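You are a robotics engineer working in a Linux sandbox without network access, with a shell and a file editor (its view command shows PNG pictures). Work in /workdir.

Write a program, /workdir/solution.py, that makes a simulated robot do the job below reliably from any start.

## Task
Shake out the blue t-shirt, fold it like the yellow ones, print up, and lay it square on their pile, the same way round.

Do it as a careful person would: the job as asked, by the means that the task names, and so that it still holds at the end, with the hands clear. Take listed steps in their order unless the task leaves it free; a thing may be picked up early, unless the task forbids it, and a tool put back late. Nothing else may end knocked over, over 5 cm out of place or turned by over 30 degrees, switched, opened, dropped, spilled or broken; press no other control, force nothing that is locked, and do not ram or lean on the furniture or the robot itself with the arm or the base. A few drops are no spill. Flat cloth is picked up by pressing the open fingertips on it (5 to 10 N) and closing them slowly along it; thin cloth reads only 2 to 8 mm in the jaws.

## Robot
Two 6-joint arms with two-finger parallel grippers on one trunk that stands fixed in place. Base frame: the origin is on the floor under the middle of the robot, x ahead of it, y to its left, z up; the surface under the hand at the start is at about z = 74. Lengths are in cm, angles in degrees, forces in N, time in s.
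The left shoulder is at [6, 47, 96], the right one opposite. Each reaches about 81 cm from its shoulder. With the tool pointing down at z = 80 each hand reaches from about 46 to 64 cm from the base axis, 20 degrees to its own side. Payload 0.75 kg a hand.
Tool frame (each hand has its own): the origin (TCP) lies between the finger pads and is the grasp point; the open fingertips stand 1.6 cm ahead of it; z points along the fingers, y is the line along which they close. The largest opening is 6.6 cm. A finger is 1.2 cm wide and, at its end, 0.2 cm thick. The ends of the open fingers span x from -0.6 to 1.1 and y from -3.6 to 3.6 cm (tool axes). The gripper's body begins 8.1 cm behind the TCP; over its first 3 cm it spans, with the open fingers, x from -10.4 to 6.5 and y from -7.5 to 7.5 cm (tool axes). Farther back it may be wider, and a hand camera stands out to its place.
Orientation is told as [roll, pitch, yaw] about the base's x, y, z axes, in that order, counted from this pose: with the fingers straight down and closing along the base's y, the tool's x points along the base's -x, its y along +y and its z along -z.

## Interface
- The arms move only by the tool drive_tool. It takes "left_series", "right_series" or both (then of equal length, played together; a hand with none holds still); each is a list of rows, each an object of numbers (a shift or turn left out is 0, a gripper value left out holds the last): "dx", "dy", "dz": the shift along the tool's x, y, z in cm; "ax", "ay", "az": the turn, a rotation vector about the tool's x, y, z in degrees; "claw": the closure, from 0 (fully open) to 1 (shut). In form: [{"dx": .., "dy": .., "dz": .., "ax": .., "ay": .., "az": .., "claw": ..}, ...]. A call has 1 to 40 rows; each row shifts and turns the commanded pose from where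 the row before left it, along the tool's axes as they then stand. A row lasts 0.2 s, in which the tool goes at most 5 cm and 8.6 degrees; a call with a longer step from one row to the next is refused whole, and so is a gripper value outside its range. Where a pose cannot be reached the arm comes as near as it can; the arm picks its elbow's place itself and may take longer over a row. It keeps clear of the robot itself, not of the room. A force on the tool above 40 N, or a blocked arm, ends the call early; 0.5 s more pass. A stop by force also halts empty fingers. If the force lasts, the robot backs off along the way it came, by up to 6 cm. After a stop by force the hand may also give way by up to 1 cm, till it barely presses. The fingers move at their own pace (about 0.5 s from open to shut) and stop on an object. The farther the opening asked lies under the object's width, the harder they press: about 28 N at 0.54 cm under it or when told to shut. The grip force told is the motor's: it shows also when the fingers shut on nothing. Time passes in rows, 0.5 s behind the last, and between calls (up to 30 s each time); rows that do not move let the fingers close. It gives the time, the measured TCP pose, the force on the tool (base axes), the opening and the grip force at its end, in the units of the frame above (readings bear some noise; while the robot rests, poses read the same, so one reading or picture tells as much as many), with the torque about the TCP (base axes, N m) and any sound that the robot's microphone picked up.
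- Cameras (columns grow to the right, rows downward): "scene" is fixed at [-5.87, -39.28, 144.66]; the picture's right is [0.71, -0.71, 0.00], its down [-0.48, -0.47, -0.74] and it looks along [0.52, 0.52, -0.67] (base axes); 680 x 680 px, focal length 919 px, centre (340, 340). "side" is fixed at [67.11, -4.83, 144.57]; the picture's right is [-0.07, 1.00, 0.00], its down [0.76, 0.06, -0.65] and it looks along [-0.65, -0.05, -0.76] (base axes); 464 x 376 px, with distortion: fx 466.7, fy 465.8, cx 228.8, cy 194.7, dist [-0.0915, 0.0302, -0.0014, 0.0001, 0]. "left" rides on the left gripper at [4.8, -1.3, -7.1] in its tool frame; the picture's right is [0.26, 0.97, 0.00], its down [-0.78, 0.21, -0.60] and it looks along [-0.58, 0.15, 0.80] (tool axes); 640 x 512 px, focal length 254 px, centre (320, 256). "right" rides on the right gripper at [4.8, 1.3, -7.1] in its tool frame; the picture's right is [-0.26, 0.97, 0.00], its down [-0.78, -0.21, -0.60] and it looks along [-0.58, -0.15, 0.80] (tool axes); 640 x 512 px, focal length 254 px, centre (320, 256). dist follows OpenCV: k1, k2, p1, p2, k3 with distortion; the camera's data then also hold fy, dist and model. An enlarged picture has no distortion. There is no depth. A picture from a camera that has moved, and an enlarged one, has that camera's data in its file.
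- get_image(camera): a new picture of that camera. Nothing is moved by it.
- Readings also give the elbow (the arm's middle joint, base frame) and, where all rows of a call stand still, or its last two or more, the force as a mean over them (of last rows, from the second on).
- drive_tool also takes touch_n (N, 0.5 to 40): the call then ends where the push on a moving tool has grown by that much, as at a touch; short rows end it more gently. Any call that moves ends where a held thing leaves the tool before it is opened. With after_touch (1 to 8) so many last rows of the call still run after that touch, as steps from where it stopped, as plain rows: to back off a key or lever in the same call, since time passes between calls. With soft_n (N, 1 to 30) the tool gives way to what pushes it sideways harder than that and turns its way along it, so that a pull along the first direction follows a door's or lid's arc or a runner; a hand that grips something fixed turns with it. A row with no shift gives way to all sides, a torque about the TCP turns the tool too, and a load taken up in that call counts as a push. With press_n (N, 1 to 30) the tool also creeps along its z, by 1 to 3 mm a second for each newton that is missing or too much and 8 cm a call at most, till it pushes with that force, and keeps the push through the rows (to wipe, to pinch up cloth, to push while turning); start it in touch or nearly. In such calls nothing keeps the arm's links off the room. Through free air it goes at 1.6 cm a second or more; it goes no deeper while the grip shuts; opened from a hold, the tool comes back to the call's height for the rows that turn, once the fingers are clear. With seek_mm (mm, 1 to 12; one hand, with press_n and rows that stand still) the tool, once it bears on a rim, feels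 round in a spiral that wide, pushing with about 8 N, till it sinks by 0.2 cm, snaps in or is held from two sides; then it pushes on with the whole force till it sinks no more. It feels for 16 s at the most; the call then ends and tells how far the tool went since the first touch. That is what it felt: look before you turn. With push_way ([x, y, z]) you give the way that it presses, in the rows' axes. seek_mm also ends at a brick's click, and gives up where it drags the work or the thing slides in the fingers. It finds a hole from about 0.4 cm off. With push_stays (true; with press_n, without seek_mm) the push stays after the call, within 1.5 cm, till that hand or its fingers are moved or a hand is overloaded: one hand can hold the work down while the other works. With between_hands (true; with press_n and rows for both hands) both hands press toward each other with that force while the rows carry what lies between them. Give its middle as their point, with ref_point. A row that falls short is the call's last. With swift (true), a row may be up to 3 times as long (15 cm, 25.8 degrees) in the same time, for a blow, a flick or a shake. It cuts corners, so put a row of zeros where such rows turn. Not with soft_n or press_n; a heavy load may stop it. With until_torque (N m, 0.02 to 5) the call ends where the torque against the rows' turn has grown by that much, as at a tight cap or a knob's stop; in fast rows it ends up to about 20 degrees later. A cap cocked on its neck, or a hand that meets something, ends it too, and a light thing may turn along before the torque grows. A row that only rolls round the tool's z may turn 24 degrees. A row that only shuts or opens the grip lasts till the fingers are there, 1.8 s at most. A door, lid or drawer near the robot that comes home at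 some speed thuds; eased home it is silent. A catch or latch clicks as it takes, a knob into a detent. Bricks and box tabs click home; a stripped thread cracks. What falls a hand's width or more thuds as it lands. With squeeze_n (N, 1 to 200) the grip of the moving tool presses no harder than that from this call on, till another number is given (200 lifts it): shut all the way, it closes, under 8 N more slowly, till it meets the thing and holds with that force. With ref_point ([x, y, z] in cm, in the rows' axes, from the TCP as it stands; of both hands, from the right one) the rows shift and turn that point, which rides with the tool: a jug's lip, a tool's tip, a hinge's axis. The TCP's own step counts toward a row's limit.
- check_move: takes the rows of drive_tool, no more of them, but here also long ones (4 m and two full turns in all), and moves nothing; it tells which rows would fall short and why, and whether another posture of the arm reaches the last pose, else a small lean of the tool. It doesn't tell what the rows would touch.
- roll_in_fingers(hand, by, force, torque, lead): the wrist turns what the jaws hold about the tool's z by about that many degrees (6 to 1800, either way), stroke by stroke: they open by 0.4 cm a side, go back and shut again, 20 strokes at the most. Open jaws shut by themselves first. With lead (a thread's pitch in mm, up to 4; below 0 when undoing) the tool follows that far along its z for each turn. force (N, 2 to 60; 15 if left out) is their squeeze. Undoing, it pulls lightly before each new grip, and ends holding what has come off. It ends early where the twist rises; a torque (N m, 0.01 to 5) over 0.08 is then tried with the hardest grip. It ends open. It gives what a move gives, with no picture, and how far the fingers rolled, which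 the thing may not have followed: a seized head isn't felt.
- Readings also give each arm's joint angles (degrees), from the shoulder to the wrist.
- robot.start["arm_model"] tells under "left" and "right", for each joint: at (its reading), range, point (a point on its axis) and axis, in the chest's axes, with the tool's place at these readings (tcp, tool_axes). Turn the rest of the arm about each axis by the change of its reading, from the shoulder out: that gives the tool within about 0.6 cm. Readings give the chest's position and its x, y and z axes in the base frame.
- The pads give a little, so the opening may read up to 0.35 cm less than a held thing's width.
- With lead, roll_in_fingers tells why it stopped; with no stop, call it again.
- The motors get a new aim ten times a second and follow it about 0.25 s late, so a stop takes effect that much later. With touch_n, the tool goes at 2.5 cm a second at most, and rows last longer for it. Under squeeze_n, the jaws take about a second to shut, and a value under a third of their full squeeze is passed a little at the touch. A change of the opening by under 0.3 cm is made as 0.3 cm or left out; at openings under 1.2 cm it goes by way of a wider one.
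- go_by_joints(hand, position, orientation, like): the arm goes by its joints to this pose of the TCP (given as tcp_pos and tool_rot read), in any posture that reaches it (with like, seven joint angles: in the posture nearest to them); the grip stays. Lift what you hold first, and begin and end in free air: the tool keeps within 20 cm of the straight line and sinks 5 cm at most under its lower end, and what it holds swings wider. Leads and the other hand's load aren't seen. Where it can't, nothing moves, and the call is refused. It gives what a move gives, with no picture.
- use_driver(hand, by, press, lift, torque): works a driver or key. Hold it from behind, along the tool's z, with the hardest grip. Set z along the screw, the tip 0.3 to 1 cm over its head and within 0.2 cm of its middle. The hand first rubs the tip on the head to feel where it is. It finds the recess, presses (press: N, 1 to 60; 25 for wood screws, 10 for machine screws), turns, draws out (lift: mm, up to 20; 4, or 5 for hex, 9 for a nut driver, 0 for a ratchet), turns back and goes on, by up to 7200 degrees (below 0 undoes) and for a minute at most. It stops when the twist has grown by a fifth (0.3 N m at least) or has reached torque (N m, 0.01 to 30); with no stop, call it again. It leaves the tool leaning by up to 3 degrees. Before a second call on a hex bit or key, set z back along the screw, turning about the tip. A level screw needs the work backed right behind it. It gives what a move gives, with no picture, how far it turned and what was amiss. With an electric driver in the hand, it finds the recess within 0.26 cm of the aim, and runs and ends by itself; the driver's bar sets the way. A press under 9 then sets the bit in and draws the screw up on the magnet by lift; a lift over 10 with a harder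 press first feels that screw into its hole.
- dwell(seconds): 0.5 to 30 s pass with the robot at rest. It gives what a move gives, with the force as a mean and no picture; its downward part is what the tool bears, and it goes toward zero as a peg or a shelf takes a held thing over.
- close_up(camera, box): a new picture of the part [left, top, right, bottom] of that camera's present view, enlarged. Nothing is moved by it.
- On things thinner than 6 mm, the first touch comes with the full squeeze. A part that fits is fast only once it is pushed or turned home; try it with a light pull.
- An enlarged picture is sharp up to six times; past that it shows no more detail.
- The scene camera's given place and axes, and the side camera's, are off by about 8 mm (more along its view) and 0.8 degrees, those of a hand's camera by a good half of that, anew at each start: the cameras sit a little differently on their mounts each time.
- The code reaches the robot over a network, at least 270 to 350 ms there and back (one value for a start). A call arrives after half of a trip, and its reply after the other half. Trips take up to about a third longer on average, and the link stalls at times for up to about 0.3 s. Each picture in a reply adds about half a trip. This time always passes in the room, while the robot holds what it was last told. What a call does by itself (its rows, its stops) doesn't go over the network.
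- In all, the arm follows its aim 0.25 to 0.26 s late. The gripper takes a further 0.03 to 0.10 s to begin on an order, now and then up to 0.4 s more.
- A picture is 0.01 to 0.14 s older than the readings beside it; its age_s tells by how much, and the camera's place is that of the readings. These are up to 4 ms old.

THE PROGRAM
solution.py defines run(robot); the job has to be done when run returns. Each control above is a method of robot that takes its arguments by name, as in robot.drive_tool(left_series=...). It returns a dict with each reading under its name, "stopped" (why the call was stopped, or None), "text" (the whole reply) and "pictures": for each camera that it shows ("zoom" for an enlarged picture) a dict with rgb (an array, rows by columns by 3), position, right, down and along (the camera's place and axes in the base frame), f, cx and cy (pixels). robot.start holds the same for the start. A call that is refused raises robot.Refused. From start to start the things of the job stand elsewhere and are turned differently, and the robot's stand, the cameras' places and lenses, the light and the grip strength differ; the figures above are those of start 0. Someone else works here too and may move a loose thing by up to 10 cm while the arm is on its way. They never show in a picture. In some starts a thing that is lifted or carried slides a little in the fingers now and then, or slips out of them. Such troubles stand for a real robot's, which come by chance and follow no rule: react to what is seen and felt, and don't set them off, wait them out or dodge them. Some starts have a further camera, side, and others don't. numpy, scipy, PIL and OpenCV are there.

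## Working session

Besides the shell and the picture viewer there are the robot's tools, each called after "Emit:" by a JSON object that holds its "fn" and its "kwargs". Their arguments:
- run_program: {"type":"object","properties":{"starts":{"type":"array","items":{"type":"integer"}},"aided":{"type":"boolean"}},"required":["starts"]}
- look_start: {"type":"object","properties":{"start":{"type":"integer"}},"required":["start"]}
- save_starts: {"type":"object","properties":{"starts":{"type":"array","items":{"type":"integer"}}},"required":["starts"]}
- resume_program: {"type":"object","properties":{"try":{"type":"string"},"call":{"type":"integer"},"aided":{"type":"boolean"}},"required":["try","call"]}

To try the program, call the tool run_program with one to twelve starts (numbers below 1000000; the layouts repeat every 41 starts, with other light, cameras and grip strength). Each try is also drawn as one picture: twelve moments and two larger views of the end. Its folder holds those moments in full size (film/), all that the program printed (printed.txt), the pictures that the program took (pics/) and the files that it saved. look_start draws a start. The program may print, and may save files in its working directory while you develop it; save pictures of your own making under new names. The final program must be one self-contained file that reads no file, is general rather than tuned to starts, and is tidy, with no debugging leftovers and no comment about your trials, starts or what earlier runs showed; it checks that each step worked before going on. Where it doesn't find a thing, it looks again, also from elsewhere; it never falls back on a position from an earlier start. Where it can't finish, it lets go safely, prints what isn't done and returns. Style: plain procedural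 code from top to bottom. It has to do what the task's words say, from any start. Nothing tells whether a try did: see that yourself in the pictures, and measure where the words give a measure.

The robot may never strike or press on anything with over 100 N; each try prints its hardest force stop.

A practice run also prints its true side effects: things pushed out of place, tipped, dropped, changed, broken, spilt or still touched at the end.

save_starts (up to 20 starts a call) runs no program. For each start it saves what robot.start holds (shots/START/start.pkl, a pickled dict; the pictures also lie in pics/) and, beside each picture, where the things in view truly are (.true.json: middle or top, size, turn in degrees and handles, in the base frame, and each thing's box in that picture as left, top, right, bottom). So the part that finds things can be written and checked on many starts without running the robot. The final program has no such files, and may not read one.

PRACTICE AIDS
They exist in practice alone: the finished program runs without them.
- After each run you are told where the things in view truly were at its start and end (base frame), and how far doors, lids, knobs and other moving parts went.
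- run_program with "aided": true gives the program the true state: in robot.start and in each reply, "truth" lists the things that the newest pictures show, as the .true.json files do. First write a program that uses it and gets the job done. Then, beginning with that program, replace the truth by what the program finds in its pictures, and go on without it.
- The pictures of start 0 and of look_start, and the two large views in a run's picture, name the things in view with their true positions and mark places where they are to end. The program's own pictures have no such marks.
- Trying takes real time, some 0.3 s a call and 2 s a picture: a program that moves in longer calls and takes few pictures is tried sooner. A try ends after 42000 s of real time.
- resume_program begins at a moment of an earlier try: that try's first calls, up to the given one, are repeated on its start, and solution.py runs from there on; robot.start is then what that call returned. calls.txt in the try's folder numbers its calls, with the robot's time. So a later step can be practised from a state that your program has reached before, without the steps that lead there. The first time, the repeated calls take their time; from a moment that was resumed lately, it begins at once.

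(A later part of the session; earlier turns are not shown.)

```bash
cd /workdir; ls; ls src dev runs | head -120; wc -l src/* dev/e8.py
```

```text
__pycache__
dev
old
pics
runs
shots
solution.py
src
start0
v
dev:
ba.py
ba2.py
base.py
big.py
build.sh
e2.py
e3.py
e4.py
e5.py
e6.py
e7.py
e8.py
lib.py
mock.py
ov.py
sheet.py
t1.py
t10.py
t11.py
t12.py
t13.py
t14.py
t15.py
t16.py
t17.py
t2.py
t3.py
t4.py
t5.py
t6.py
t7.py
t8.py
t9.py
tracer.py
util.py

runs:
003_start0
004_start0
004_start10
004_start18
004_start2
004_start4
004_start6
005_start0
005_start10
005_start11
005_start13
005_start15
005_start17
005_start18
005_start19
005_start2
005_start27
005_start4
005_start6
006_start0
006_start10
006_start11
006_start13
006_start17
006_start18
006_start19
006_start2
006_start22
006_start27
006_start4
006_start6
007_start0
007_start1
007_start23
007_start24
007_start28
007_start31
007_start36
007_start39
007_start8
008_start0
008_start1
008_start23
008_start31
008_start39
008_start8
009_start0
009_start10
009_start11
009_start13
009_start17
009_start18
009_start2
009_start22
009_start25
009_start27
009_start36
009_start4
010_start0
010_start10
010_start11
010_start13
010_start17
010_start18
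010_start2
010_start22
010_start25
010_start27
010_start36
010_start4

src:
a_head.py
b_arm.py
c_move.py
d_cal.py
e_see.py
f_grip.py
g_look.py
h_shake.py
i_fold.py
j_pile.py
   85 src/a_head.py
   81 src/b_arm.py
  127 src/c_move.py
   92 src/d_cal.py
  224 src/e_see.py
  135 src/f_grip.py
   72 src/g_look.py
   63 src/h_shake.py
   49 src/i_fold.py
  130 src/j_pile.py
   32 dev/e8.py
 1090 total
```

```bash
cd /workdir; cat src/a_head.py src/b_arm.py src/c_move.py src/d_cal.py
```

```text
"""Shake out the blue t-shirt, fold it like the yellow ones and lay it on their pile."""
from types import SimpleNamespace

import cv2
import numpy as np
from scipy import ndimage
from scipy.spatial import cKDTree
from scipy.spatial.transform import Rotation

HANDS = ("left", "right")
SIDE = {"left": 1, "right": -1}
TABLE = 74.0
UP = np.array([0.0, 0.0, 1.0])
TOOL_DOWN = np.diag([-1.0, 1.0, -1.0])
TIP = 1.6
JAW = 6.6
HELD = 0.08

S = SimpleNamespace()


class GiveUp(Exception):
    """The job cannot be carried on."""


class Mishap(Exception):
    """A step went wrong; the job goes on from what is seen."""


class Missed(Mishap):
    """A pinch took no cloth, and the shirt lies as it did."""


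# ---------------------------------------------------------------- geometry

def norm(v):
    return float(np.linalg.norm(v))


def unit(v):
    return np.asarray(v, float) / max(norm(v), 1e-9)


def heading(degrees):
    return np.array([np.cos(np.radians(degrees)), np.sin(np.radians(degrees))])


def bearing(v):
    return float(np.degrees(np.arctan2(v[1], v[0])))


def wrap(degrees, period=360.0):
    return (degrees + period / 2) % period - period / 2


def left_of(v):
    return np.array([-v[1], v[0]])


def turned(v, degrees):
    return np.asarray(v) * heading(degrees)[0] + left_of(v) * heading(degrees)[1]


def above(xy, height):
    return np.array([xy[0], xy[1], TABLE + height])


def turn(vector):
    return Rotation.from_rotvec(vector, degrees=True).as_matrix()


def tilted(frame, way, degrees):
    """A tool frame whose fingers are swung from pointing down toward this level way."""
    return turn(degrees * unit(np.cross([way[0], way[1], 0], UP))) @ frame


def turn_between(a, b):
    """Rotation vector, in a's axes, that turns frame a into frame b."""
    return Rotation.from_matrix(a.T @ b).as_rotvec(degrees=True)


def tool_axes(roll_pitch_yaw):
    return Rotation.from_euler("xyz", roll_pitch_yaw, degrees=True).as_matrix() @ TOOL_DOWN


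# ---------------------------------------------------------------- arms

JOINTS = [0, 1, 3, 4, 5, 6]
ELBOW_SET = np.array([0, -11.3, 11.3, 0, 0, 0])
LIMITS = np.array([[-165, 165], [-98, 68.3], [28, 170], [-165, 165], [10, 119], [-166, 166]])


def read_arms(start):
    """Shoulder places and link lengths, from the arm model."""
    S.shoulder, S.links = {}, {}
    for hand in HANDS:
        model = start["arm_model"][hand]
        chain = np.array([model["point"][1], model["point"][3], model["point"][5], model["tcp"]])
        S.shoulder[hand] = chain[0] + start["chest position"]
        S.links[hand] = np.linalg.norm(np.diff(chain, axis=0), axis=1)


def joint_axes(hand, q):
    """Each joint's axis and a point on it, then the TCP and the tool's axes."""
    sign = -SIDE[hand]
    axes = np.array([[0, 0, sign], [0, 1, 0], [0, 1, 0], [0, 0, sign], [0, 1, 0], [0, 0, sign]], float)
    upper, fore, tool = S.links[hand]
    place, frame, ways, points = S.shoulder[hand], np.eye(3), [], []
    for axis, angle, length in zip(axes, q - ELBOW_SET, (0, upper, fore, 0, 0, tool)):
        ways.append(frame @ axis)
        points.append(place)
        frame = frame @ turn(axis * angle)
        place = place + length * frame[:, 2]
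    return np.array(ways), np.array(points), place, frame


def forward(hand, q):
    return joint_axes(hand, q)[2:]


def inverse(hand, place, frame):
    """Joint angles for a tool pose, elbow up; a wrist out of reach gives a straight arm."""
    upper, fore, tool = S.links[hand]
    wrist = place - tool * frame[:, 2] - S.shoulder[hand]
    swing = np.arctan2(wrist[1], wrist[0])
    bend = np.arccos(np.clip((wrist @ wrist - upper ** 2 - fore ** 2) / (2 * upper * fore), -1, 1))
    rise = (np.arctan2(wrist[2], np.hypot(wrist[0], wrist[1]))
            + np.arctan2(fore * np.sin(bend), upper + fore * np.cos(bend)))
    hinge = np.array([-np.sin(swing), np.cos(swing), 0])
    along = np.cos(rise - bend) * np.array([np.cos(swing), np.sin(swing), 0]) + np.sin(rise - bend) * UP
    pitch_axis = unit(np.cross(along, frame[:, 2]))
    twist = np.arctan2(np.cross(hinge, pitch_axis) @ along, hinge @ pitch_axis)
    pitch = np.arccos(np.clip(along @ frame[:, 2], -1, 1))
    roll = np.arctan2(np.cross(pitch_axis, frame[:, 1]) @ frame[:, 2], pitch_axis @ frame[:, 1])
    sign = -SIDE[hand]
    return np.degrees([sign * swing, np.pi / 2 - rise, bend, sign * twist, pitch, sign * roll]) + ELBOW_SET


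def motor_angles(hand, place, frame):
    return inverse(hand, place, frame) - S.offset[hand][:6]


def reaches(hand, place, frame):
    q = motor_angles(hand, place, frame)
    return bool(np.all(q > LIMITS[:, 0]) and np.all(q < LIMITS[:, 1]))


def leaning(hand, place, frame, least=0.0):
    """The frame, leaned away from the shoulder by as little as it takes to reach the place."""
    for lean in np.arange(least, 100.0, 1.5):
        leaned = tilted(frame, place - S.shoulder[hand], lean)
        if reaches(hand, place, leaned):
            return leaned
    return None


def read_joints(hand, reading=None):
    """Joint angles that give exactly the pose that was read."""
    reading = reading or S.reading
    return inverse(hand, np.array(reading[hand + "_tcp_pos"]), tool_axes(reading[hand + "_tool_rot"]))


def true_pose(hand):
    return forward(hand, read_joints(hand) + S.offset[hand][:6])


# ---------------------------------------------------------------- moving

def pose(place=None, frame=None, gap=None):
    """What a hand is to reach: TCP, tool axes and opening. What is left out stays."""
    return place, frame, gap


def rows_for(legs):
    """Cut legs into steps of one row each. A leg holds a pose for one or both hands, and may
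    give the least number of rows ("rows") and the longest step ("step")."""
    now, steps = dict(S.goal), []
    for leg in legs:
        ends = {hand: tuple(old if new is None else new for old, new in zip(now[hand], leg.get(hand, pose())))
                for hand in HANDS}
        step, count = leg.get("step", 4.6), leg.get("rows", 1)
        turns = {hand: turn_between(now[hand][1], ends[hand][1]) for hand in HANDS}
        joints = {hand: [inverse(hand, *end[hand][:2]) for end in (now, ends)] for hand in HANDS}
        rolls = {hand: abs(joints[hand][1][5] - joints[hand][0][5]) for hand in HANDS}
        for hand in HANDS:
            angle = max(norm(turns[hand]), 0.8 * rolls[hand] * (rolls[hand] > 100))
            count = max(count, int(np.ceil(max(norm(ends[hand][0] - now[hand][0]) / step, angle / (1.7 * max(step, 4.6))))))
        for share in np.arange(1, count + 1) / count:
            steps.append({})
            for hand in HANDS:
                place = now[hand][0] + share * (ends[hand][0] - now[hand][0])
                frame = now[hand][1] @ turn(share * turns[hand])
                if max(norm(turns[hand]), rolls[hand]) > 100:
                    first, last = joints[hand]
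                    frame = forward(hand, first + share * (last - first))[1]
                if not reaches(hand, place, frame):
                    frame = leaning(hand, place, frame)
                    if frame is None:
                        raise Mishap("the %s hand cannot reach %s" % (hand, place.round()))
                steps[-1][hand] = (place, frame, now[hand][2] + share * (ends[hand][2] - now[hand][2]))
        now = dict(steps[-1])
    return steps


def motor_rows(steps, limit):
    """The rows that drive_tool takes, each with the goal and the command that it leads to."""
    aim, rows = dict(S.aim), []
    for step in steps:
        ends = {hand: forward(hand, motor_angles(hand, *step[hand][:2])) for hand in HANDS}
        ends = {hand: (ends[hand][0] + S.nudge[hand], ends[hand][1]) for hand in HANDS}
        parts = int(np.ceil(max(max(norm(ends[hand][0] - aim[hand][0]) / 4.98,
                                    norm(turn_between(aim[hand][1], ends[hand][1])) / 8.58, 1e-6)
                                for hand in HANDS) / limit))
        for left in range(parts, 0, -1):
            row = {}
            for hand in HANDS:
                place, frame = aim[hand]
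                shift, twist = (ends[hand][0] - place) / left, turn_between(frame, ends[hand][1]) / left
                values = [*(frame.T @ shift), *twist, np.clip(1 - step[hand][2] / JAW, 0, 1)]
                row[hand] = dict(zip(("dx", "dy", "dz", "ax", "ay", "az", "claw"), np.round(values, 5).tolist()))
                aim[hand] = (place + shift, frame @ turn(twist))
            rows.append((row, step, dict(aim)))
    return rows


def move(*legs, **options):
    """Play the legs. Raises Mishap if they are cut short or a hand loses the cloth."""
    hands = [hand for hand in HANDS if any(hand in leg for leg in legs)]
    rows = motor_rows(rows_for(legs), 3 if options.get("swift") else 1)
    for begin in range(0, len(rows), 40):
        chunk = rows[begin:begin + 40]
        series = {hand + "_series": [row[hand] for row, _, _ in chunk] for hand in hands}
        S.reading = S.robot.drive_tool(**series, **options)
        for hand in hands:
            S.goal[hand], S.aim[hand] = chunk[-1][1][hand], chunk[-1][2][hand]
        trace("move", len(chunk), reading=True)
        astray = any(norm(true_pose(hand)[0] - S.goal[hand][0]) > 6.0 for hand in hands)
        if S.reading["stopped"] or "out of reach" in S.reading["text"] or astray:
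            for hand in hands:
                S.goal[hand] = (*true_pose(hand), 0.0 if hand in S.holding else width(hand))
                S.aim[hand] = forward(hand, read_joints(hand))
                S.nudge[hand], S.adrift[hand] = np.zeros(3), True
            raise Mishap(S.reading["stopped"] or "an arm fell short")
        if any(width(hand) < HELD for hand in S.holding):
            raise Mishap("the cloth slipped out")


def anchor(hand):
    """Go to the present goal by joints, so that the command is known exactly again."""
    place, frame, gap = S.goal[hand]
    S.goal[hand] = (place, leaning(hand, place, frame), gap)
    S.aim[hand] = forward(hand, motor_angles(hand, *S.goal[hand][:2]))
    angles = Rotation.from_matrix(S.aim[hand][1] @ TOOL_DOWN).as_euler("xyz", degrees=True)
    S.reading = S.robot.go_by_joints(hand=hand, position=S.aim[hand][0].tolist(), orientation=angles.tolist(),
                                     like=list(S.reading[hand + "_joint angles"]))
    S.nudge[hand], S.adrift[hand] = np.zeros(3), False
    trace("anchor", hand, reading=True)


def trim(hands):
    """Add to the command what the soft joints have left the hands short of, sideways."""
    for hand in hands:
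        short = (S.goal[hand][0] - true_pose(hand)[0]) * [1, 1, 0]
        S.nudge[hand] = np.clip(S.nudge[hand] + 0.8 * short, -1.2, 1.2)


def width(hand):
    return S.reading[hand + "_grip_width"]


def snap(hand):
    view = as_view(hand, S.robot.get_image(camera=hand)["pictures"][hand], S.reading)
    trace("snap", hand, view=view)
    return view


def wake(robot):
    S.robot, S.reading = robot, robot.start
    read_arms(robot.start)
    S.offset = {hand: np.zeros(len(OFFSET_SPREAD)) for hand in HANDS}
    S.goal = {hand: (*true_pose(hand), JAW) for hand in HANDS}
    S.aim = {hand: S.goal[hand][:2] for hand in HANDS}
    S.nudge = {hand: np.zeros(3) for hand in HANDS}
    S.adrift = {hand: True for hand in HANDS}
    S.holding, S.pile, S.trail = {}, None, []


def upright(hand, place, yaw, lean=0.0):
    """An open hand at this place, as nearly upright as it can be; yaw is told for the left hand."""
    place = np.array(place, float)
    return pose(place, leaning(hand, place, tool_axes([0, 0, yaw * SIDE[hand]]), lean), JAW)


# ---------------------------------------------------------------- cameras

OFFSET_SPREAD = np.array([1.2, 0.5, 0.5, 2.5, 2.0, 2.5, 0.4, 0.4, 0.4, 0.35, 0.35, 0.35])


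def as_view(hand, picture, reading):
    """A hand's picture with its camera's place in the tool's axes and the joint angles."""
    place, frame = np.array(reading[hand + "_tcp_pos"]), tool_axes(reading[hand + "_tool_rot"])
    u, _, v = np.linalg.svd(np.array([picture["right"], picture["down"], picture["along"]]).T)
    return SimpleNamespace(hand=hand, rgb=picture["rgb"], q=read_joints(hand, reading), f=picture["f"],
                           centre=np.array([picture["cx"], picture["cy"]]) - 0.5,
                           mount=frame.T @ (picture["position"] - place), mount_axes=frame.T @ u @ v)


def camera_pose(view, offset=None):
    offset = S.offset[view.hand] if offset is None else offset
    place, frame = forward(view.hand, view.q + offset[:6])
    return place + frame @ (view.mount + offset[9:]), frame @ turn(offset[6:9]) @ view.mount_axes


def find_fingers(views):
    """Pixels that stay dark in all of a hand's views are its own open fingers."""
    brightest = np.max([cv2.blur(v.rgb.astype(np.float32), (3, 3)).max(2) for v in views], axis=0)
    dark = cv2.morphologyEx((brightest < 0.62 * np.median(brightest[:150])).astype(np.uint8),
                            cv2.MORPH_OPEN, np.ones((3, 3)))
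    labels = ndimage.label(dark)[0]
    rim = np.r_[labels[-1], labels[250:, 0], labels[250:, -1]]
    return cv2.dilate(np.isin(labels, rim[rim > 0]).astype(np.uint8), np.ones((9, 9))) > 0


def match_views(views):
    """Pairs of rays to the same feature: the views' numbers and the rays in the cameras' axes."""
    sift, found = cv2.SIFT_create(contrastThreshold=0.015), []
    for view in views:
        gray = cv2.cvtColor(np.ascontiguousarray(view.rgb), cv2.COLOR_RGB2GRAY)
        keys, marks = sift.detectAndCompute(gray, (~S.fingers[view.hand]).astype(np.uint8))
        pixels = np.array([key.pt for key in keys]) - 0.25
        found.append(((pixels - view.centre) / view.f, np.sqrt(marks / marks.sum(1)[:, None])))
    pairs = []
    for i, (spots_i, marks_i) in enumerate(found):
        for j, (spots_j, marks_j) in enumerate(found[:i]):
            unlike = 2 - 2 * marks_i @ marks_j.T
            best, second = np.partition(unlike, 1, axis=1)[:, :2].T
            partner = unlike.argmin(1)
            sure = (best < 0.55 * second) & (unlike.argmin(0)[partner] == np.arange(len(partner)))
            a, b = spots_i[sure], spots_j[partner[sure]]
            if len(a) < 12:
                continue
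            agree = cv2.findEssentialMat(a, b, np.eye(3), cv2.RANSAC, 0.999, 1.0 / views[i].f)[1]
            if agree is not None and agree.sum() >= 10:
                pairs += [(i, j, *unit([*p, 1]), *unit([*r, 1])) for p, r, ok in zip(a, b, agree) if ok]
    pairs = np.array(pairs).reshape(-1, 8)
    return pairs[:, 0].astype(int), pairs[:, 1].astype(int), pairs[:, 2:5], pairs[:, 5:]


def calibrate(views):
    """Fit the joints' zero errors and the cameras' mounts, so that matched rays meet, and
    those that meet near the table's top meet on it. Returns whether the fit is good."""
    S.fingers = {hand: find_fingers([v for v in views if v.hand == hand]) for hand in HANDS}
    first, second, rays_a, rays_b = match_views(views)

    def misses(x):
        offsets = dict(zip(HANDS, x.reshape(2, -1) * OFFSET_SPREAD))
        places, frames = map(np.array, zip(*[camera_pose(v, offsets[v.hand]) for v in views]))
        a = np.einsum("nij,nj->ni", frames[first], rays_a)
        b = np.einsum("nij,nj->ni", frames[second], rays_b)
        span = places[first] - places[second]
        across_a, across_b = np.cross(span, a), np.cross(span, b)
        skew = (across_a * b).sum(1) / np.sqrt((across_a ** 2 + across_b ** 2).sum(1) + 1e-9)
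        crossing = np.cross(a, b)
        sine = np.linalg.norm(crossing, axis=1) + 1e-9
        depth = -(across_b * crossing).sum(1) / sine ** 2
        return skew * views[0].f, places[first] + depth[:, None] * a, sine

    x = np.zeros(2 * len(OFFSET_SPREAD))
    for tolerance in (12.0, 12.0, 4.0, 4.0, 1.5, 1.5, 0.6, 0.6, 0.6, 0.6):
        skew, points, sine = misses(x)
        on_table = ((sine > 0.2) & (np.abs(points[:, 2] - TABLE) < 1.0) & (tolerance < 1)
                    & (np.abs(points[:, 0] - 60) < 35) & (np.abs(points[:, 1]) < 50))
        errors = []
        for nudge in np.vstack([0 * x, 1e-3 * np.eye(len(x))]):
            skew, points, _ = misses(x + nudge)
            errors.append(np.r_[skew, 1.5 * (points[on_table, 2] - TABLE)])
        error, slope = errors[0], (np.array(errors[1:]) - errors[0]).T / 1e-3
        weighed = slope.T / (1 + (error / tolerance) ** 2) / 0.6 ** 2
        x -= np.linalg.solve(weighed @ slope + np.eye(len(x)), weighed @ error + x)
    S.offset = dict(zip(HANDS, x.reshape(2, -1) * OFFSET_SPREAD))
    fits = np.abs(misses(x)[0]) < 0.7
    trace("calibration", len(first), fits.mean(), on_table.sum(), np.median(points[on_table, 2]), S.offset)
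    return fits.sum() > 300 and fits.mean() > 0.6
```

```bash
cd /workdir; cat src/e_see.py src/f_grip.py
```

```text
# ---------------------------------------------------------------- seeing

SCALE = 5
ORIGIN = np.array([8.0, -70.0])
GRID = ORIGIN + np.stack(np.mgrid[:85 * SCALE, :135 * SCALE], axis=-1) / SCALE
UNSEEN, BLUE, YELLOW, RED, GREEN, WOOD = range(6)
BODY_WIDTH = 32.0


def disc(radius):
    size = 2 * int(round(radius * SCALE)) + 1
    return cv2.getStructuringElement(cv2.MORPH_ELLIPSE, (size, size))


def grown(mask, by):
    return cv2.morphologyEx(mask.astype(np.uint8), cv2.MORPH_DILATE if by > 0 else cv2.MORPH_ERODE, disc(abs(by))) > 0


def area(mask):
    return mask.sum() / SCALE ** 2


def largest(mask):
    labels, count = ndimage.label(mask)
    return labels == 1 + np.bincount(labels.ravel())[1:].argmax() if count else mask


def value_at(chart, points):
    return ndimage.map_coordinates(chart.astype(np.float32), np.moveaxis((points - ORIGIN) * SCALE, -1, 0), order=1)


def colours(view):
    """Each pixel's colour class. Grey and dark pixels may be the robot itself, and tell nothing."""
    r, g, b = np.moveaxis(cv2.GaussianBlur(view.rgb.astype(np.float32) + 1, (0, 0), 0.7), 2, 0)
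    cold, fresh = (b - r) / (b + r), (g - r) / (g + r)
    blue = cv2.morphologyEx(((cold > 0.1) & (b - r > 12)).astype(np.uint8), cv2.MORPH_OPEN, np.ones((2, 2)))
    blue = (cv2.dilate(blue, np.ones((3, 3))) > 0) & (cold > -0.1)
    warm = (cold < -0.42) & (r > 60) | (cold < -0.2) & (r > 140)
    hue = fresh - 0.48 * cold
    hue -= np.median(hue[warm & (np.abs(hue) < 0.05)]) if (warm & (np.abs(hue) < 0.05)).any() else 0.0
    yellow = warm & np.where(r < 250, (hue > 0.06) & (cold < -0.3), (g > 185) & (b < 0.52 * g))
    green = (fresh > 0.04) & (cold < -0.08) & (g > 80)
    return np.select([S.fingers[view.hand], blue, green, warm & (hue < -0.085), yellow, warm],
                     [UNSEEN, BLUE, GREEN, RED, YELLOW, WOOD], UNSEEN).astype(np.uint8)


def from_above(view, picture, height):
    """A picture as it falls on the level plane at this height over the table."""
    place, axes = camera_pose(view)
    rays = ((GRID - place[:2]) @ axes[:2] + (TABLE + height - place[2]) * axes[2]).astype(np.float32)
    pixels = (view.f * rays[..., :2] / np.maximum(rays[..., 2:], 1e-3) + view.centre).astype(np.float32)
    return cv2.remap(picture, np.clip(pixels, -9, 9999), None, cv2.INTER_NEAREST)


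def classes_at(view, height):
    if not hasattr(view, "classes"):
        view.classes = colours(view)
    return from_above(view, view.classes, height)


def slant(view):
    """By how many degrees the view of each place is off the vertical."""
    place = camera_pose(view)[0]
    return np.degrees(np.arctan2(np.linalg.norm(GRID - place[:2], axis=2), place[2] - TABLE))


def hull_of(mask):
    corners = cv2.convexHull(cv2.findNonZero(mask.astype(np.uint8)))
    return cv2.fillConvexPoly(np.zeros(mask.shape, np.uint8), corners, 1) > 0


def blue_with_print(chart):
    """The blue cloth in one view, with the print that it carries."""
    cloth = grown(grown(chart == BLUE, -0.2), 0.2)
    labels = ndimage.label(grown(grown(chart == RED, -0.4), 0.6) | (chart == GREEN))[0]
    for label in np.unique(labels[grown(cloth, 0.6)]):
        rim = chart[grown(labels == label, 0.8) & (labels != label)]
        if label and (rim == BLUE).sum() > max(0.25 * (rim != UNSEEN).sum(), (rim == YELLOW).sum()):
            cloth |= grown(labels == label, -0.2)
    return ndimage.binary_fill_holes(grown(grown(cloth, 0.6), -0.6))


def steepest(views, seen, leeway):
    """For each view, the places that it shows about as steeply as the best view does."""
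    slants = np.where(seen, [slant(view) for view in views], 999.0)
    return slants < np.minimum(slants.min(0) + leeway, 70.0)


def find_shirt(views, height):
    """The blue shirt as the steepest views agree on it, or None."""
    charts = np.array([classes_at(view, height) for view in views])
    cloths = np.array([blue_with_print(chart) for chart in charts])
    counts = steepest(views, cloths | (charts != UNSEEN), 9.0)
    cloth = (counts & cloths).any(0) & ~(counts & ~cloths).any(0)
    cloth = ndimage.binary_fill_holes(largest(grown(grown(cloth, -0.4), 0.4)))
    ink = grown(grown(cloth & (counts & (charts == RED)).any(0), -0.4), 0.4)
    return shape_of(cloth, ink) if area(cloth) > 80 else None


def outline(mask):
    """The mask's border as points a quarter of a centimetre apart, anticlockwise."""
    border = max(cv2.findContours(mask.astype(np.uint8), cv2.RETR_EXTERNAL, cv2.CHAIN_APPROX_NONE)[0], key=len)
    points = ndimage.gaussian_filter1d(ORIGIN + border[::-1, 0, ::-1] / SCALE, 1.0, axis=0, mode="wrap")
    if (points[:, 0] * np.roll(points[:, 1], -1) - points[:, 1] * np.roll(points[:, 0], -1)).sum() < 0:
        points = points[::-1]
    way = np.r_[0, np.cumsum(np.linalg.norm(np.diff(points, axis=0), axis=1))]
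    return np.stack([np.interp(np.arange(0, way[-1], 0.25), way, column) for column in points.T], axis=1)


def shape_of(mask, ink):
    """A mask with its outline, the outline's normals and how much of a disc round each point is cloth."""
    points, kernel = outline(mask), disc(3.0).astype(np.float32)
    tangents = np.roll(points, -3, axis=0) - np.roll(points, 3, axis=0)
    normals = tangents[:, ::-1] * [1, -1] / (np.linalg.norm(tangents, axis=1, keepdims=True) + 1e-9)
    shares = value_at(cv2.filter2D(mask.astype(np.float32), -1, kernel / kernel.sum()), points)
    return SimpleNamespace(mask=mask, ink=ink, points=points, normals=normals, middle=GRID[mask].mean(0),
                           shares=ndimage.gaussian_filter1d(shares, 1.0, mode="wrap"))


def corner_at(shape, index):
    """A point of the outline with the way out of the cloth."""
    place, cloth = shape.points[index], GRID[shape.mask]
    out = unit(place - cloth[np.linalg.norm(cloth - place, axis=1) < 3.0].mean(0))
    return SimpleNamespace(place=place, out=out, share=shape.shares[index], index=index)


def find_corners(shape):
    sharpest = shape.shares == ndimage.minimum_filter1d(shape.shares, 21, mode="wrap")
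    return [corner_at(shape, index) for index in np.flatnonzero(sharpest & (shape.shares < 0.44))]


def corner_toward(shape, way):
    return corner_at(shape, int((shape.points @ unit(way) - 6.0 * shape.shares).argmax()))


def straight_edge(shape, out, among=True, slack=25):
    """The longest straight stretch of the outline that faces about this way."""
    best = np.zeros(len(shape.points), bool)
    for angle in bearing(out) + np.arange(-slack, slack + 0.5):
        facing, depth = among & (shape.normals @ heading(angle) > 0.75), shape.points @ heading(angle)
        lines = facing & (np.abs(depth - depth[facing][::3, None]) < 0.4)
        if len(lines) and lines.sum(1).max() > best.sum():
            best = lines[lines.sum(1).argmax()]
    if best.sum() < 12:
        raise Mishap("no straight edge where one should be")
    middle = shape.points[best].mean(0)
    normal = np.linalg.svd(shape.points[best] - middle, full_matrices=False)[2][1]
    return SimpleNamespace(middle=middle, out=normal * np.sign(normal @ out), length=0.25 * best.sum())


def find_hem(shape):
    """The end of the shirt that best fits the lower part of a flat body: its two corners, the way
    to the collar, and the area by which it misses that shape."""
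    steps, fits = np.arange(-45, 45, 0.5), []
    for angle in range(0, 360, 2):
        up = heading(angle)
        places = shape.middle + steps[:, None, None] * up + steps[None, :, None] * left_of(up)
        cloth = value_at(shape.mask, places) / 4
        inside = cv2.boxFilter(cloth, -1, (64, 36), anchor=(32, 0), normalize=False, borderType=cv2.BORDER_CONSTANT)
        round_ = cv2.boxFilter(cloth, -1, (80, 44), anchor=(40, 8), normalize=False, borderType=cv2.BORDER_CONSTANT)
        misfit = 32 * 18 - 2 * inside + round_
        fits.append((float(misfit.min()), angle, *(places.reshape(-1, 2)[misfit.argmin()] - 0.25 * (up + left_of(up)))))
    misfit, angle, *middle = min(fits)
    up, corners = heading(angle), []
    for out in (left_of(up), -left_of(up)):
        near = np.linalg.norm(shape.points - middle - out * BODY_WIDTH / 2, axis=1) < 8.0
        corners.append(corner_at(shape, int((shape.points @ unit(out - up) - 6.0 * shape.shares + 99 * near).argmax())))
    trace("hem", misfit, angle, np.array(middle))
    return SimpleNamespace(corners=corners, up=up, middle=np.array(middle), misfit=misfit)


def yellow_at(views, height):
    """The yellow shirts' outline at this height and the print within it."""
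    charts = np.array([classes_at(view, height) for view in views])
    counts = steepest(views, charts != UNSEEN, 18.0)
    yellow = largest(grown(grown((counts & (charts == YELLOW)).sum(0) > 0.6 * counts.sum(0), -0.4), 0.4))
    if area(yellow) < 150:
        return yellow, yellow & False
    return hull_of(yellow), hull_of(yellow) & ((counts & (charts == RED)).sum(0) > 0.5 * counts.sum(0))


def box_of(mask, about):
    """The rectangle round a mask: its middle, its size and that of its axes which is nearest to `about`."""
    points = GRID[mask]

    def bounds(angle, rest):
        return np.percentile(points @ np.array([heading(angle), heading(angle + 90)]).T, [rest, 100 - rest], axis=0)

    angle = min(bearing(about) + np.arange(-45, 45, 0.5), key=lambda angle: np.diff(bounds(angle, 1.0), axis=0).prod())
    up, (low, high) = heading(angle), bounds(angle, 0.4)
    axes = np.array([up, left_of(up)])
    return SimpleNamespace(middle=(low + high) / 2 @ axes, up=up, length=high[0] - low[0] + 0.3,
                           width=high[1] - low[1] + 0.3)


def pile_height(views):
    """The height at which the views agree best on the yellow shirts' print, or None."""
    mask, ink = yellow_at(views, 4.0)
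    if area(ink) < 10:
        return None
    heights, spread = np.arange(1.5, 9.0, 0.5), []
    for height in heights:
        charts = np.array([classes_at(view, height)[grown(ink, 3.0) & grown(mask, -2.0)] for view in views])
        spread.append(((charts == RED).sum(0) * (charts == YELLOW).sum(0)).sum())
    return float(heights[np.argmin(spread)])


def find_pile(views, height):
    """The pile's middle, the way its collars point and its size, or None."""
    mask, ink = yellow_at(views, height - 0.8)
    if area(ink) < 10:
        return None
    pile = box_of(mask, GRID[mask].mean(0) - GRID[ink].mean(0))
    pile.height = height
    return pile


def find_clutter(views):
    """Where red things other than the shirts lie on the table."""
    charts = np.array([classes_at(view, 2.0) for view in views])
    shirts = grown(((charts == BLUE) | (charts == YELLOW)).sum(0) > 0.4 * (charts != UNSEEN).sum(0), 2.0)
    red = ((charts == RED).sum(0) >= 2) & ((charts == RED).sum(0) > (charts == WOOD).sum(0))
    red &= ~ndimage.binary_fill_holes(shirts) & (GRID[..., 0] > 24) & (GRID[..., 1] > -56) & (GRID[..., 1] < 0)
    return grown(grown(grown(red, 1.6), -2.0), 1.2)
# ---------------------------------------------------------------- gripping

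BODY = np.array([[x, y * side, z] for side in (-1, 1) for x, y, z in
                 [(3.5, 7.5, -8.1), (-3.5, 7.5, -8.1), (6.5, 3.0, -6.0), (-10.4, 3.0, -8.1), (0.0, 6.5, -4.0),
                  (0.0, 3.5, -4.0), (-7.0, 3.0, -8.1), (4.0, 4.0, -22.0), (-4.0, 4.0, -22.0)]])
STAND_FRONT, STAND_TOP = 18.0, 84.0


def outside(box, points):
    """How far points lie outside a rectangle."""
    offsets = np.abs((np.asarray(points) - box.middle) @ np.array([box.up, left_of(box.up)]).T)
    return (offsets - [box.length / 2, box.width / 2]).max(-1)


def corners_of(box):
    return np.array([box.middle + (a * box.length * box.up + b * box.width * left_of(box.up)) / 2
                     for a in (-1, 1) for b in (-1, 1)])


def body_clear(place, frame):
    """Whether the gripper's body keeps off the table, the pile and the robot's own stand."""
    points = place + BODY @ frame.T
    floor = TABLE + np.where(outside(S.pile, points[:, :2]) < 1.5, S.pile.height + 0.8, 1.5)
    return bool(np.all(points[:, 2] > np.where(points[:, 0] < STAND_FRONT + 1.0, STAND_TOP + 1.5, floor)))


def fingers_clear(place, frame, gap):
    points = place + np.array([[x, side * (gap / 2 + out), z] for side in (-1, 1) for x in (-0.6, 1.1)
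                               for out, z in ((0.3, TIP), (1.2, -1.5))]) @ frame.T
    return bool(np.all((outside(S.pile, points[:, :2]) > 0.8) | (points[:, 2] > TABLE + S.pile.height + 0.5)))


def grips_on(hand, spot, way, slack, gap, swing, to):
    """The grips on this spot that close about along `way` with both fingertips level, and that
    leave the wrist free to turn by `swing` on its way `to` further places."""
    outward, grips = [bearing(np.subtract(place, S.shoulder[hand][:2])) for place in (spot, *to)], []
    for off in range(-slack, slack + 1, 10):
        for yaw in (bearing(way) + off - 90, bearing(way) + off + 90):
            roll = wrap(yaw - outward[0])
            strain = max([abs(roll)] + [abs(roll + swing + outward[0] - later) for later in outward[1:]])
            for lean in range(-42, 43, 3) if strain < 146 else ():
                frame = tool_axes([0, lean, yaw])
                place = above(spot, 0.0) - TIP * frame[:, 2]
                if (body_clear(place, frame) and fingers_clear(place, frame, gap) and reaches(hand, place, frame)
                        and reaches(hand, place + 6 * UP, frame)):
                    grips.append(SimpleNamespace(spot=spot, way=turned(way, off), yaw=yaw, frame=frame, gap=gap, lean=lean,
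                                                 cost=abs(lean) + 0.6 * abs(off) + 0.1 * strain))
    return grips


def plan_grips(wishes, slack, gap=3.5, swing=0.0, to=None):
    """The easiest grips for both hands that keep them apart, or None. Each hand's wishes are
    spots with a way to close along, the best first."""
    options = [next(filter(None, (grips_on(hand, spot, way, slack, gap, swing, to[hand] if to else ())
                                  for spot, way in wishes[hand])), None) for hand in HANDS]
    if None in options:
        return None
    between = np.r_[options[0][0].spot - options[1][0].spot, 0]
    bulges = [[(-side * (BODY - [0, 0, TIP]) @ grip.frame.T @ unit(between)).max() for grip in grips]
              for side, grips in zip((1, -1), options)]
    costs = np.add.outer(*[[grip.cost for grip in grips] for grips in options])
    costs[np.add.outer(*bulges) > norm(between) - 3.5] = np.inf
    best = np.unravel_index(costs.argmin(), costs.shape)
    return {hand: grips[index] for hand, grips, index in zip(HANDS, options, best)} if costs[best] < np.inf else None


def corner_wishes(shirt, corner):
    """Spots for a pinch on a corner of the shirt or a little way along its edges."""
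    near = [corner_at(shirt, (corner.index + step) % len(shirt.points)) for step in (0, -6, 6, -12, 12)]
    return [(point.place - 1.0 * point.out, point.out) for point in near]


def tips_at(hand, place, frame, gap=None, strict=True):
    """The pose that has the middle between the fingertips at this place, leaning if it must."""
    for lean in sorted(np.arange(-30, 100.0, 1.5), key=abs):
        leaned = tilted(frame, place - S.shoulder[hand], lean)
        if reaches(hand, place - TIP * leaned[:, 2], leaned):
            return pose(place - TIP * leaned[:, 2], leaned, gap)
    if strict:
        raise Mishap("the %s hand cannot reach %s" % (hand, place.round()))
    return None


def holding_at(places, swing=0.0, trail=(0.0, 0.0), **more):
    """A leg that takes the held spots to these places, the hands turned by `swing` since the grip.
    Hands that are near each other keep their lean; their fingers trail by the vector `trail`, in degrees."""
    leg, near = {}, norm(np.subtract(places["left"], places["right"])) < 25
    for hand, grip in S.holding.items():
        frame = turn(swing * UP) @ (grip.frame if near else tool_axes([0, 0, grip.yaw]))
        for rise in np.arange(0, 4.1, 0.5):
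            leg[hand] = tips_at(hand, places[hand] + rise * UP, tilted(frame, trail, norm(trail)), strict=rise == 4)
            if leg[hand] and body_clear(*leg[hand][:2]):
                break
    return {**leg, **more}


def pinch(grips, press=0.5):
    """Press the open fingertips on the cloth and close them slowly."""
    if grips is None:
        raise Mishap("no grip within reach")
    between = grips["left"].spot - grips["right"].spot

    def leg(height, share=1.0, apart=0.0, **more):
        poses = {hand: tips_at(hand, above(grip.spot + SIDE[hand] * apart * unit(between), height), grip.frame,
                               grip.gap * share) for hand, grip in grips.items()}
        return {**poses, **more}

    trace("pinch", [(g.spot.round(1), round(g.yaw), g.lean) for g in grips.values()])
    move(leg(18.0, apart=max(0.0, 30 - norm(between)) / 2), leg(10.0))
    hover = [snap(hand) for hand in HANDS]
    move(leg(3.5))
    trim(HANDS)
    move(leg(0.7), leg(-press), leg(-press))
    move(leg(-press, 0.0, rows=4))
    S.holding = {hand: grip for hand, grip in grips.items() if width(hand) > HELD}
    if len(S.holding) < len(grips):
        raise Missed("the pinch missed")


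def let_go(way=(0.0, 0.0), gap=3.0):
    """Open the hands that are shut, draw them off the cloth along this way and lift them clear."""
    hands, S.holding = [hand for hand in HANDS if S.goal[hand][2] < JAW], {}
    if not hands:
        return
    way, places = np.r_[way, 0], {hand: S.goal[hand][0] for hand in HANDS}
    between = (places["left"] - places["right"]) * [1, 1, 0]
    apart = unit(between) * (norm(between) < 25)
    move({hand: pose(places[hand] + 0.4 * UP + 0.4 * way, None, gap) for hand in hands} | {"rows": 2},
         {hand: pose(places[hand] + 1.5 * UP + 1.2 * way) for hand in hands} | {"rows": 2},
         {hand: pose(places[hand] + 5 * UP + 2.0 * way + 0.5 * SIDE[hand] * apart) for hand in hands},
         {hand: pose(np.r_[(places[hand] + 6 * SIDE[hand] * apart)[:2], max(places[hand][2] + 5, 97.0)], None, JAW)
          for hand in hands})
    S.nudge = {hand: np.zeros(3) for hand in HANDS}
```

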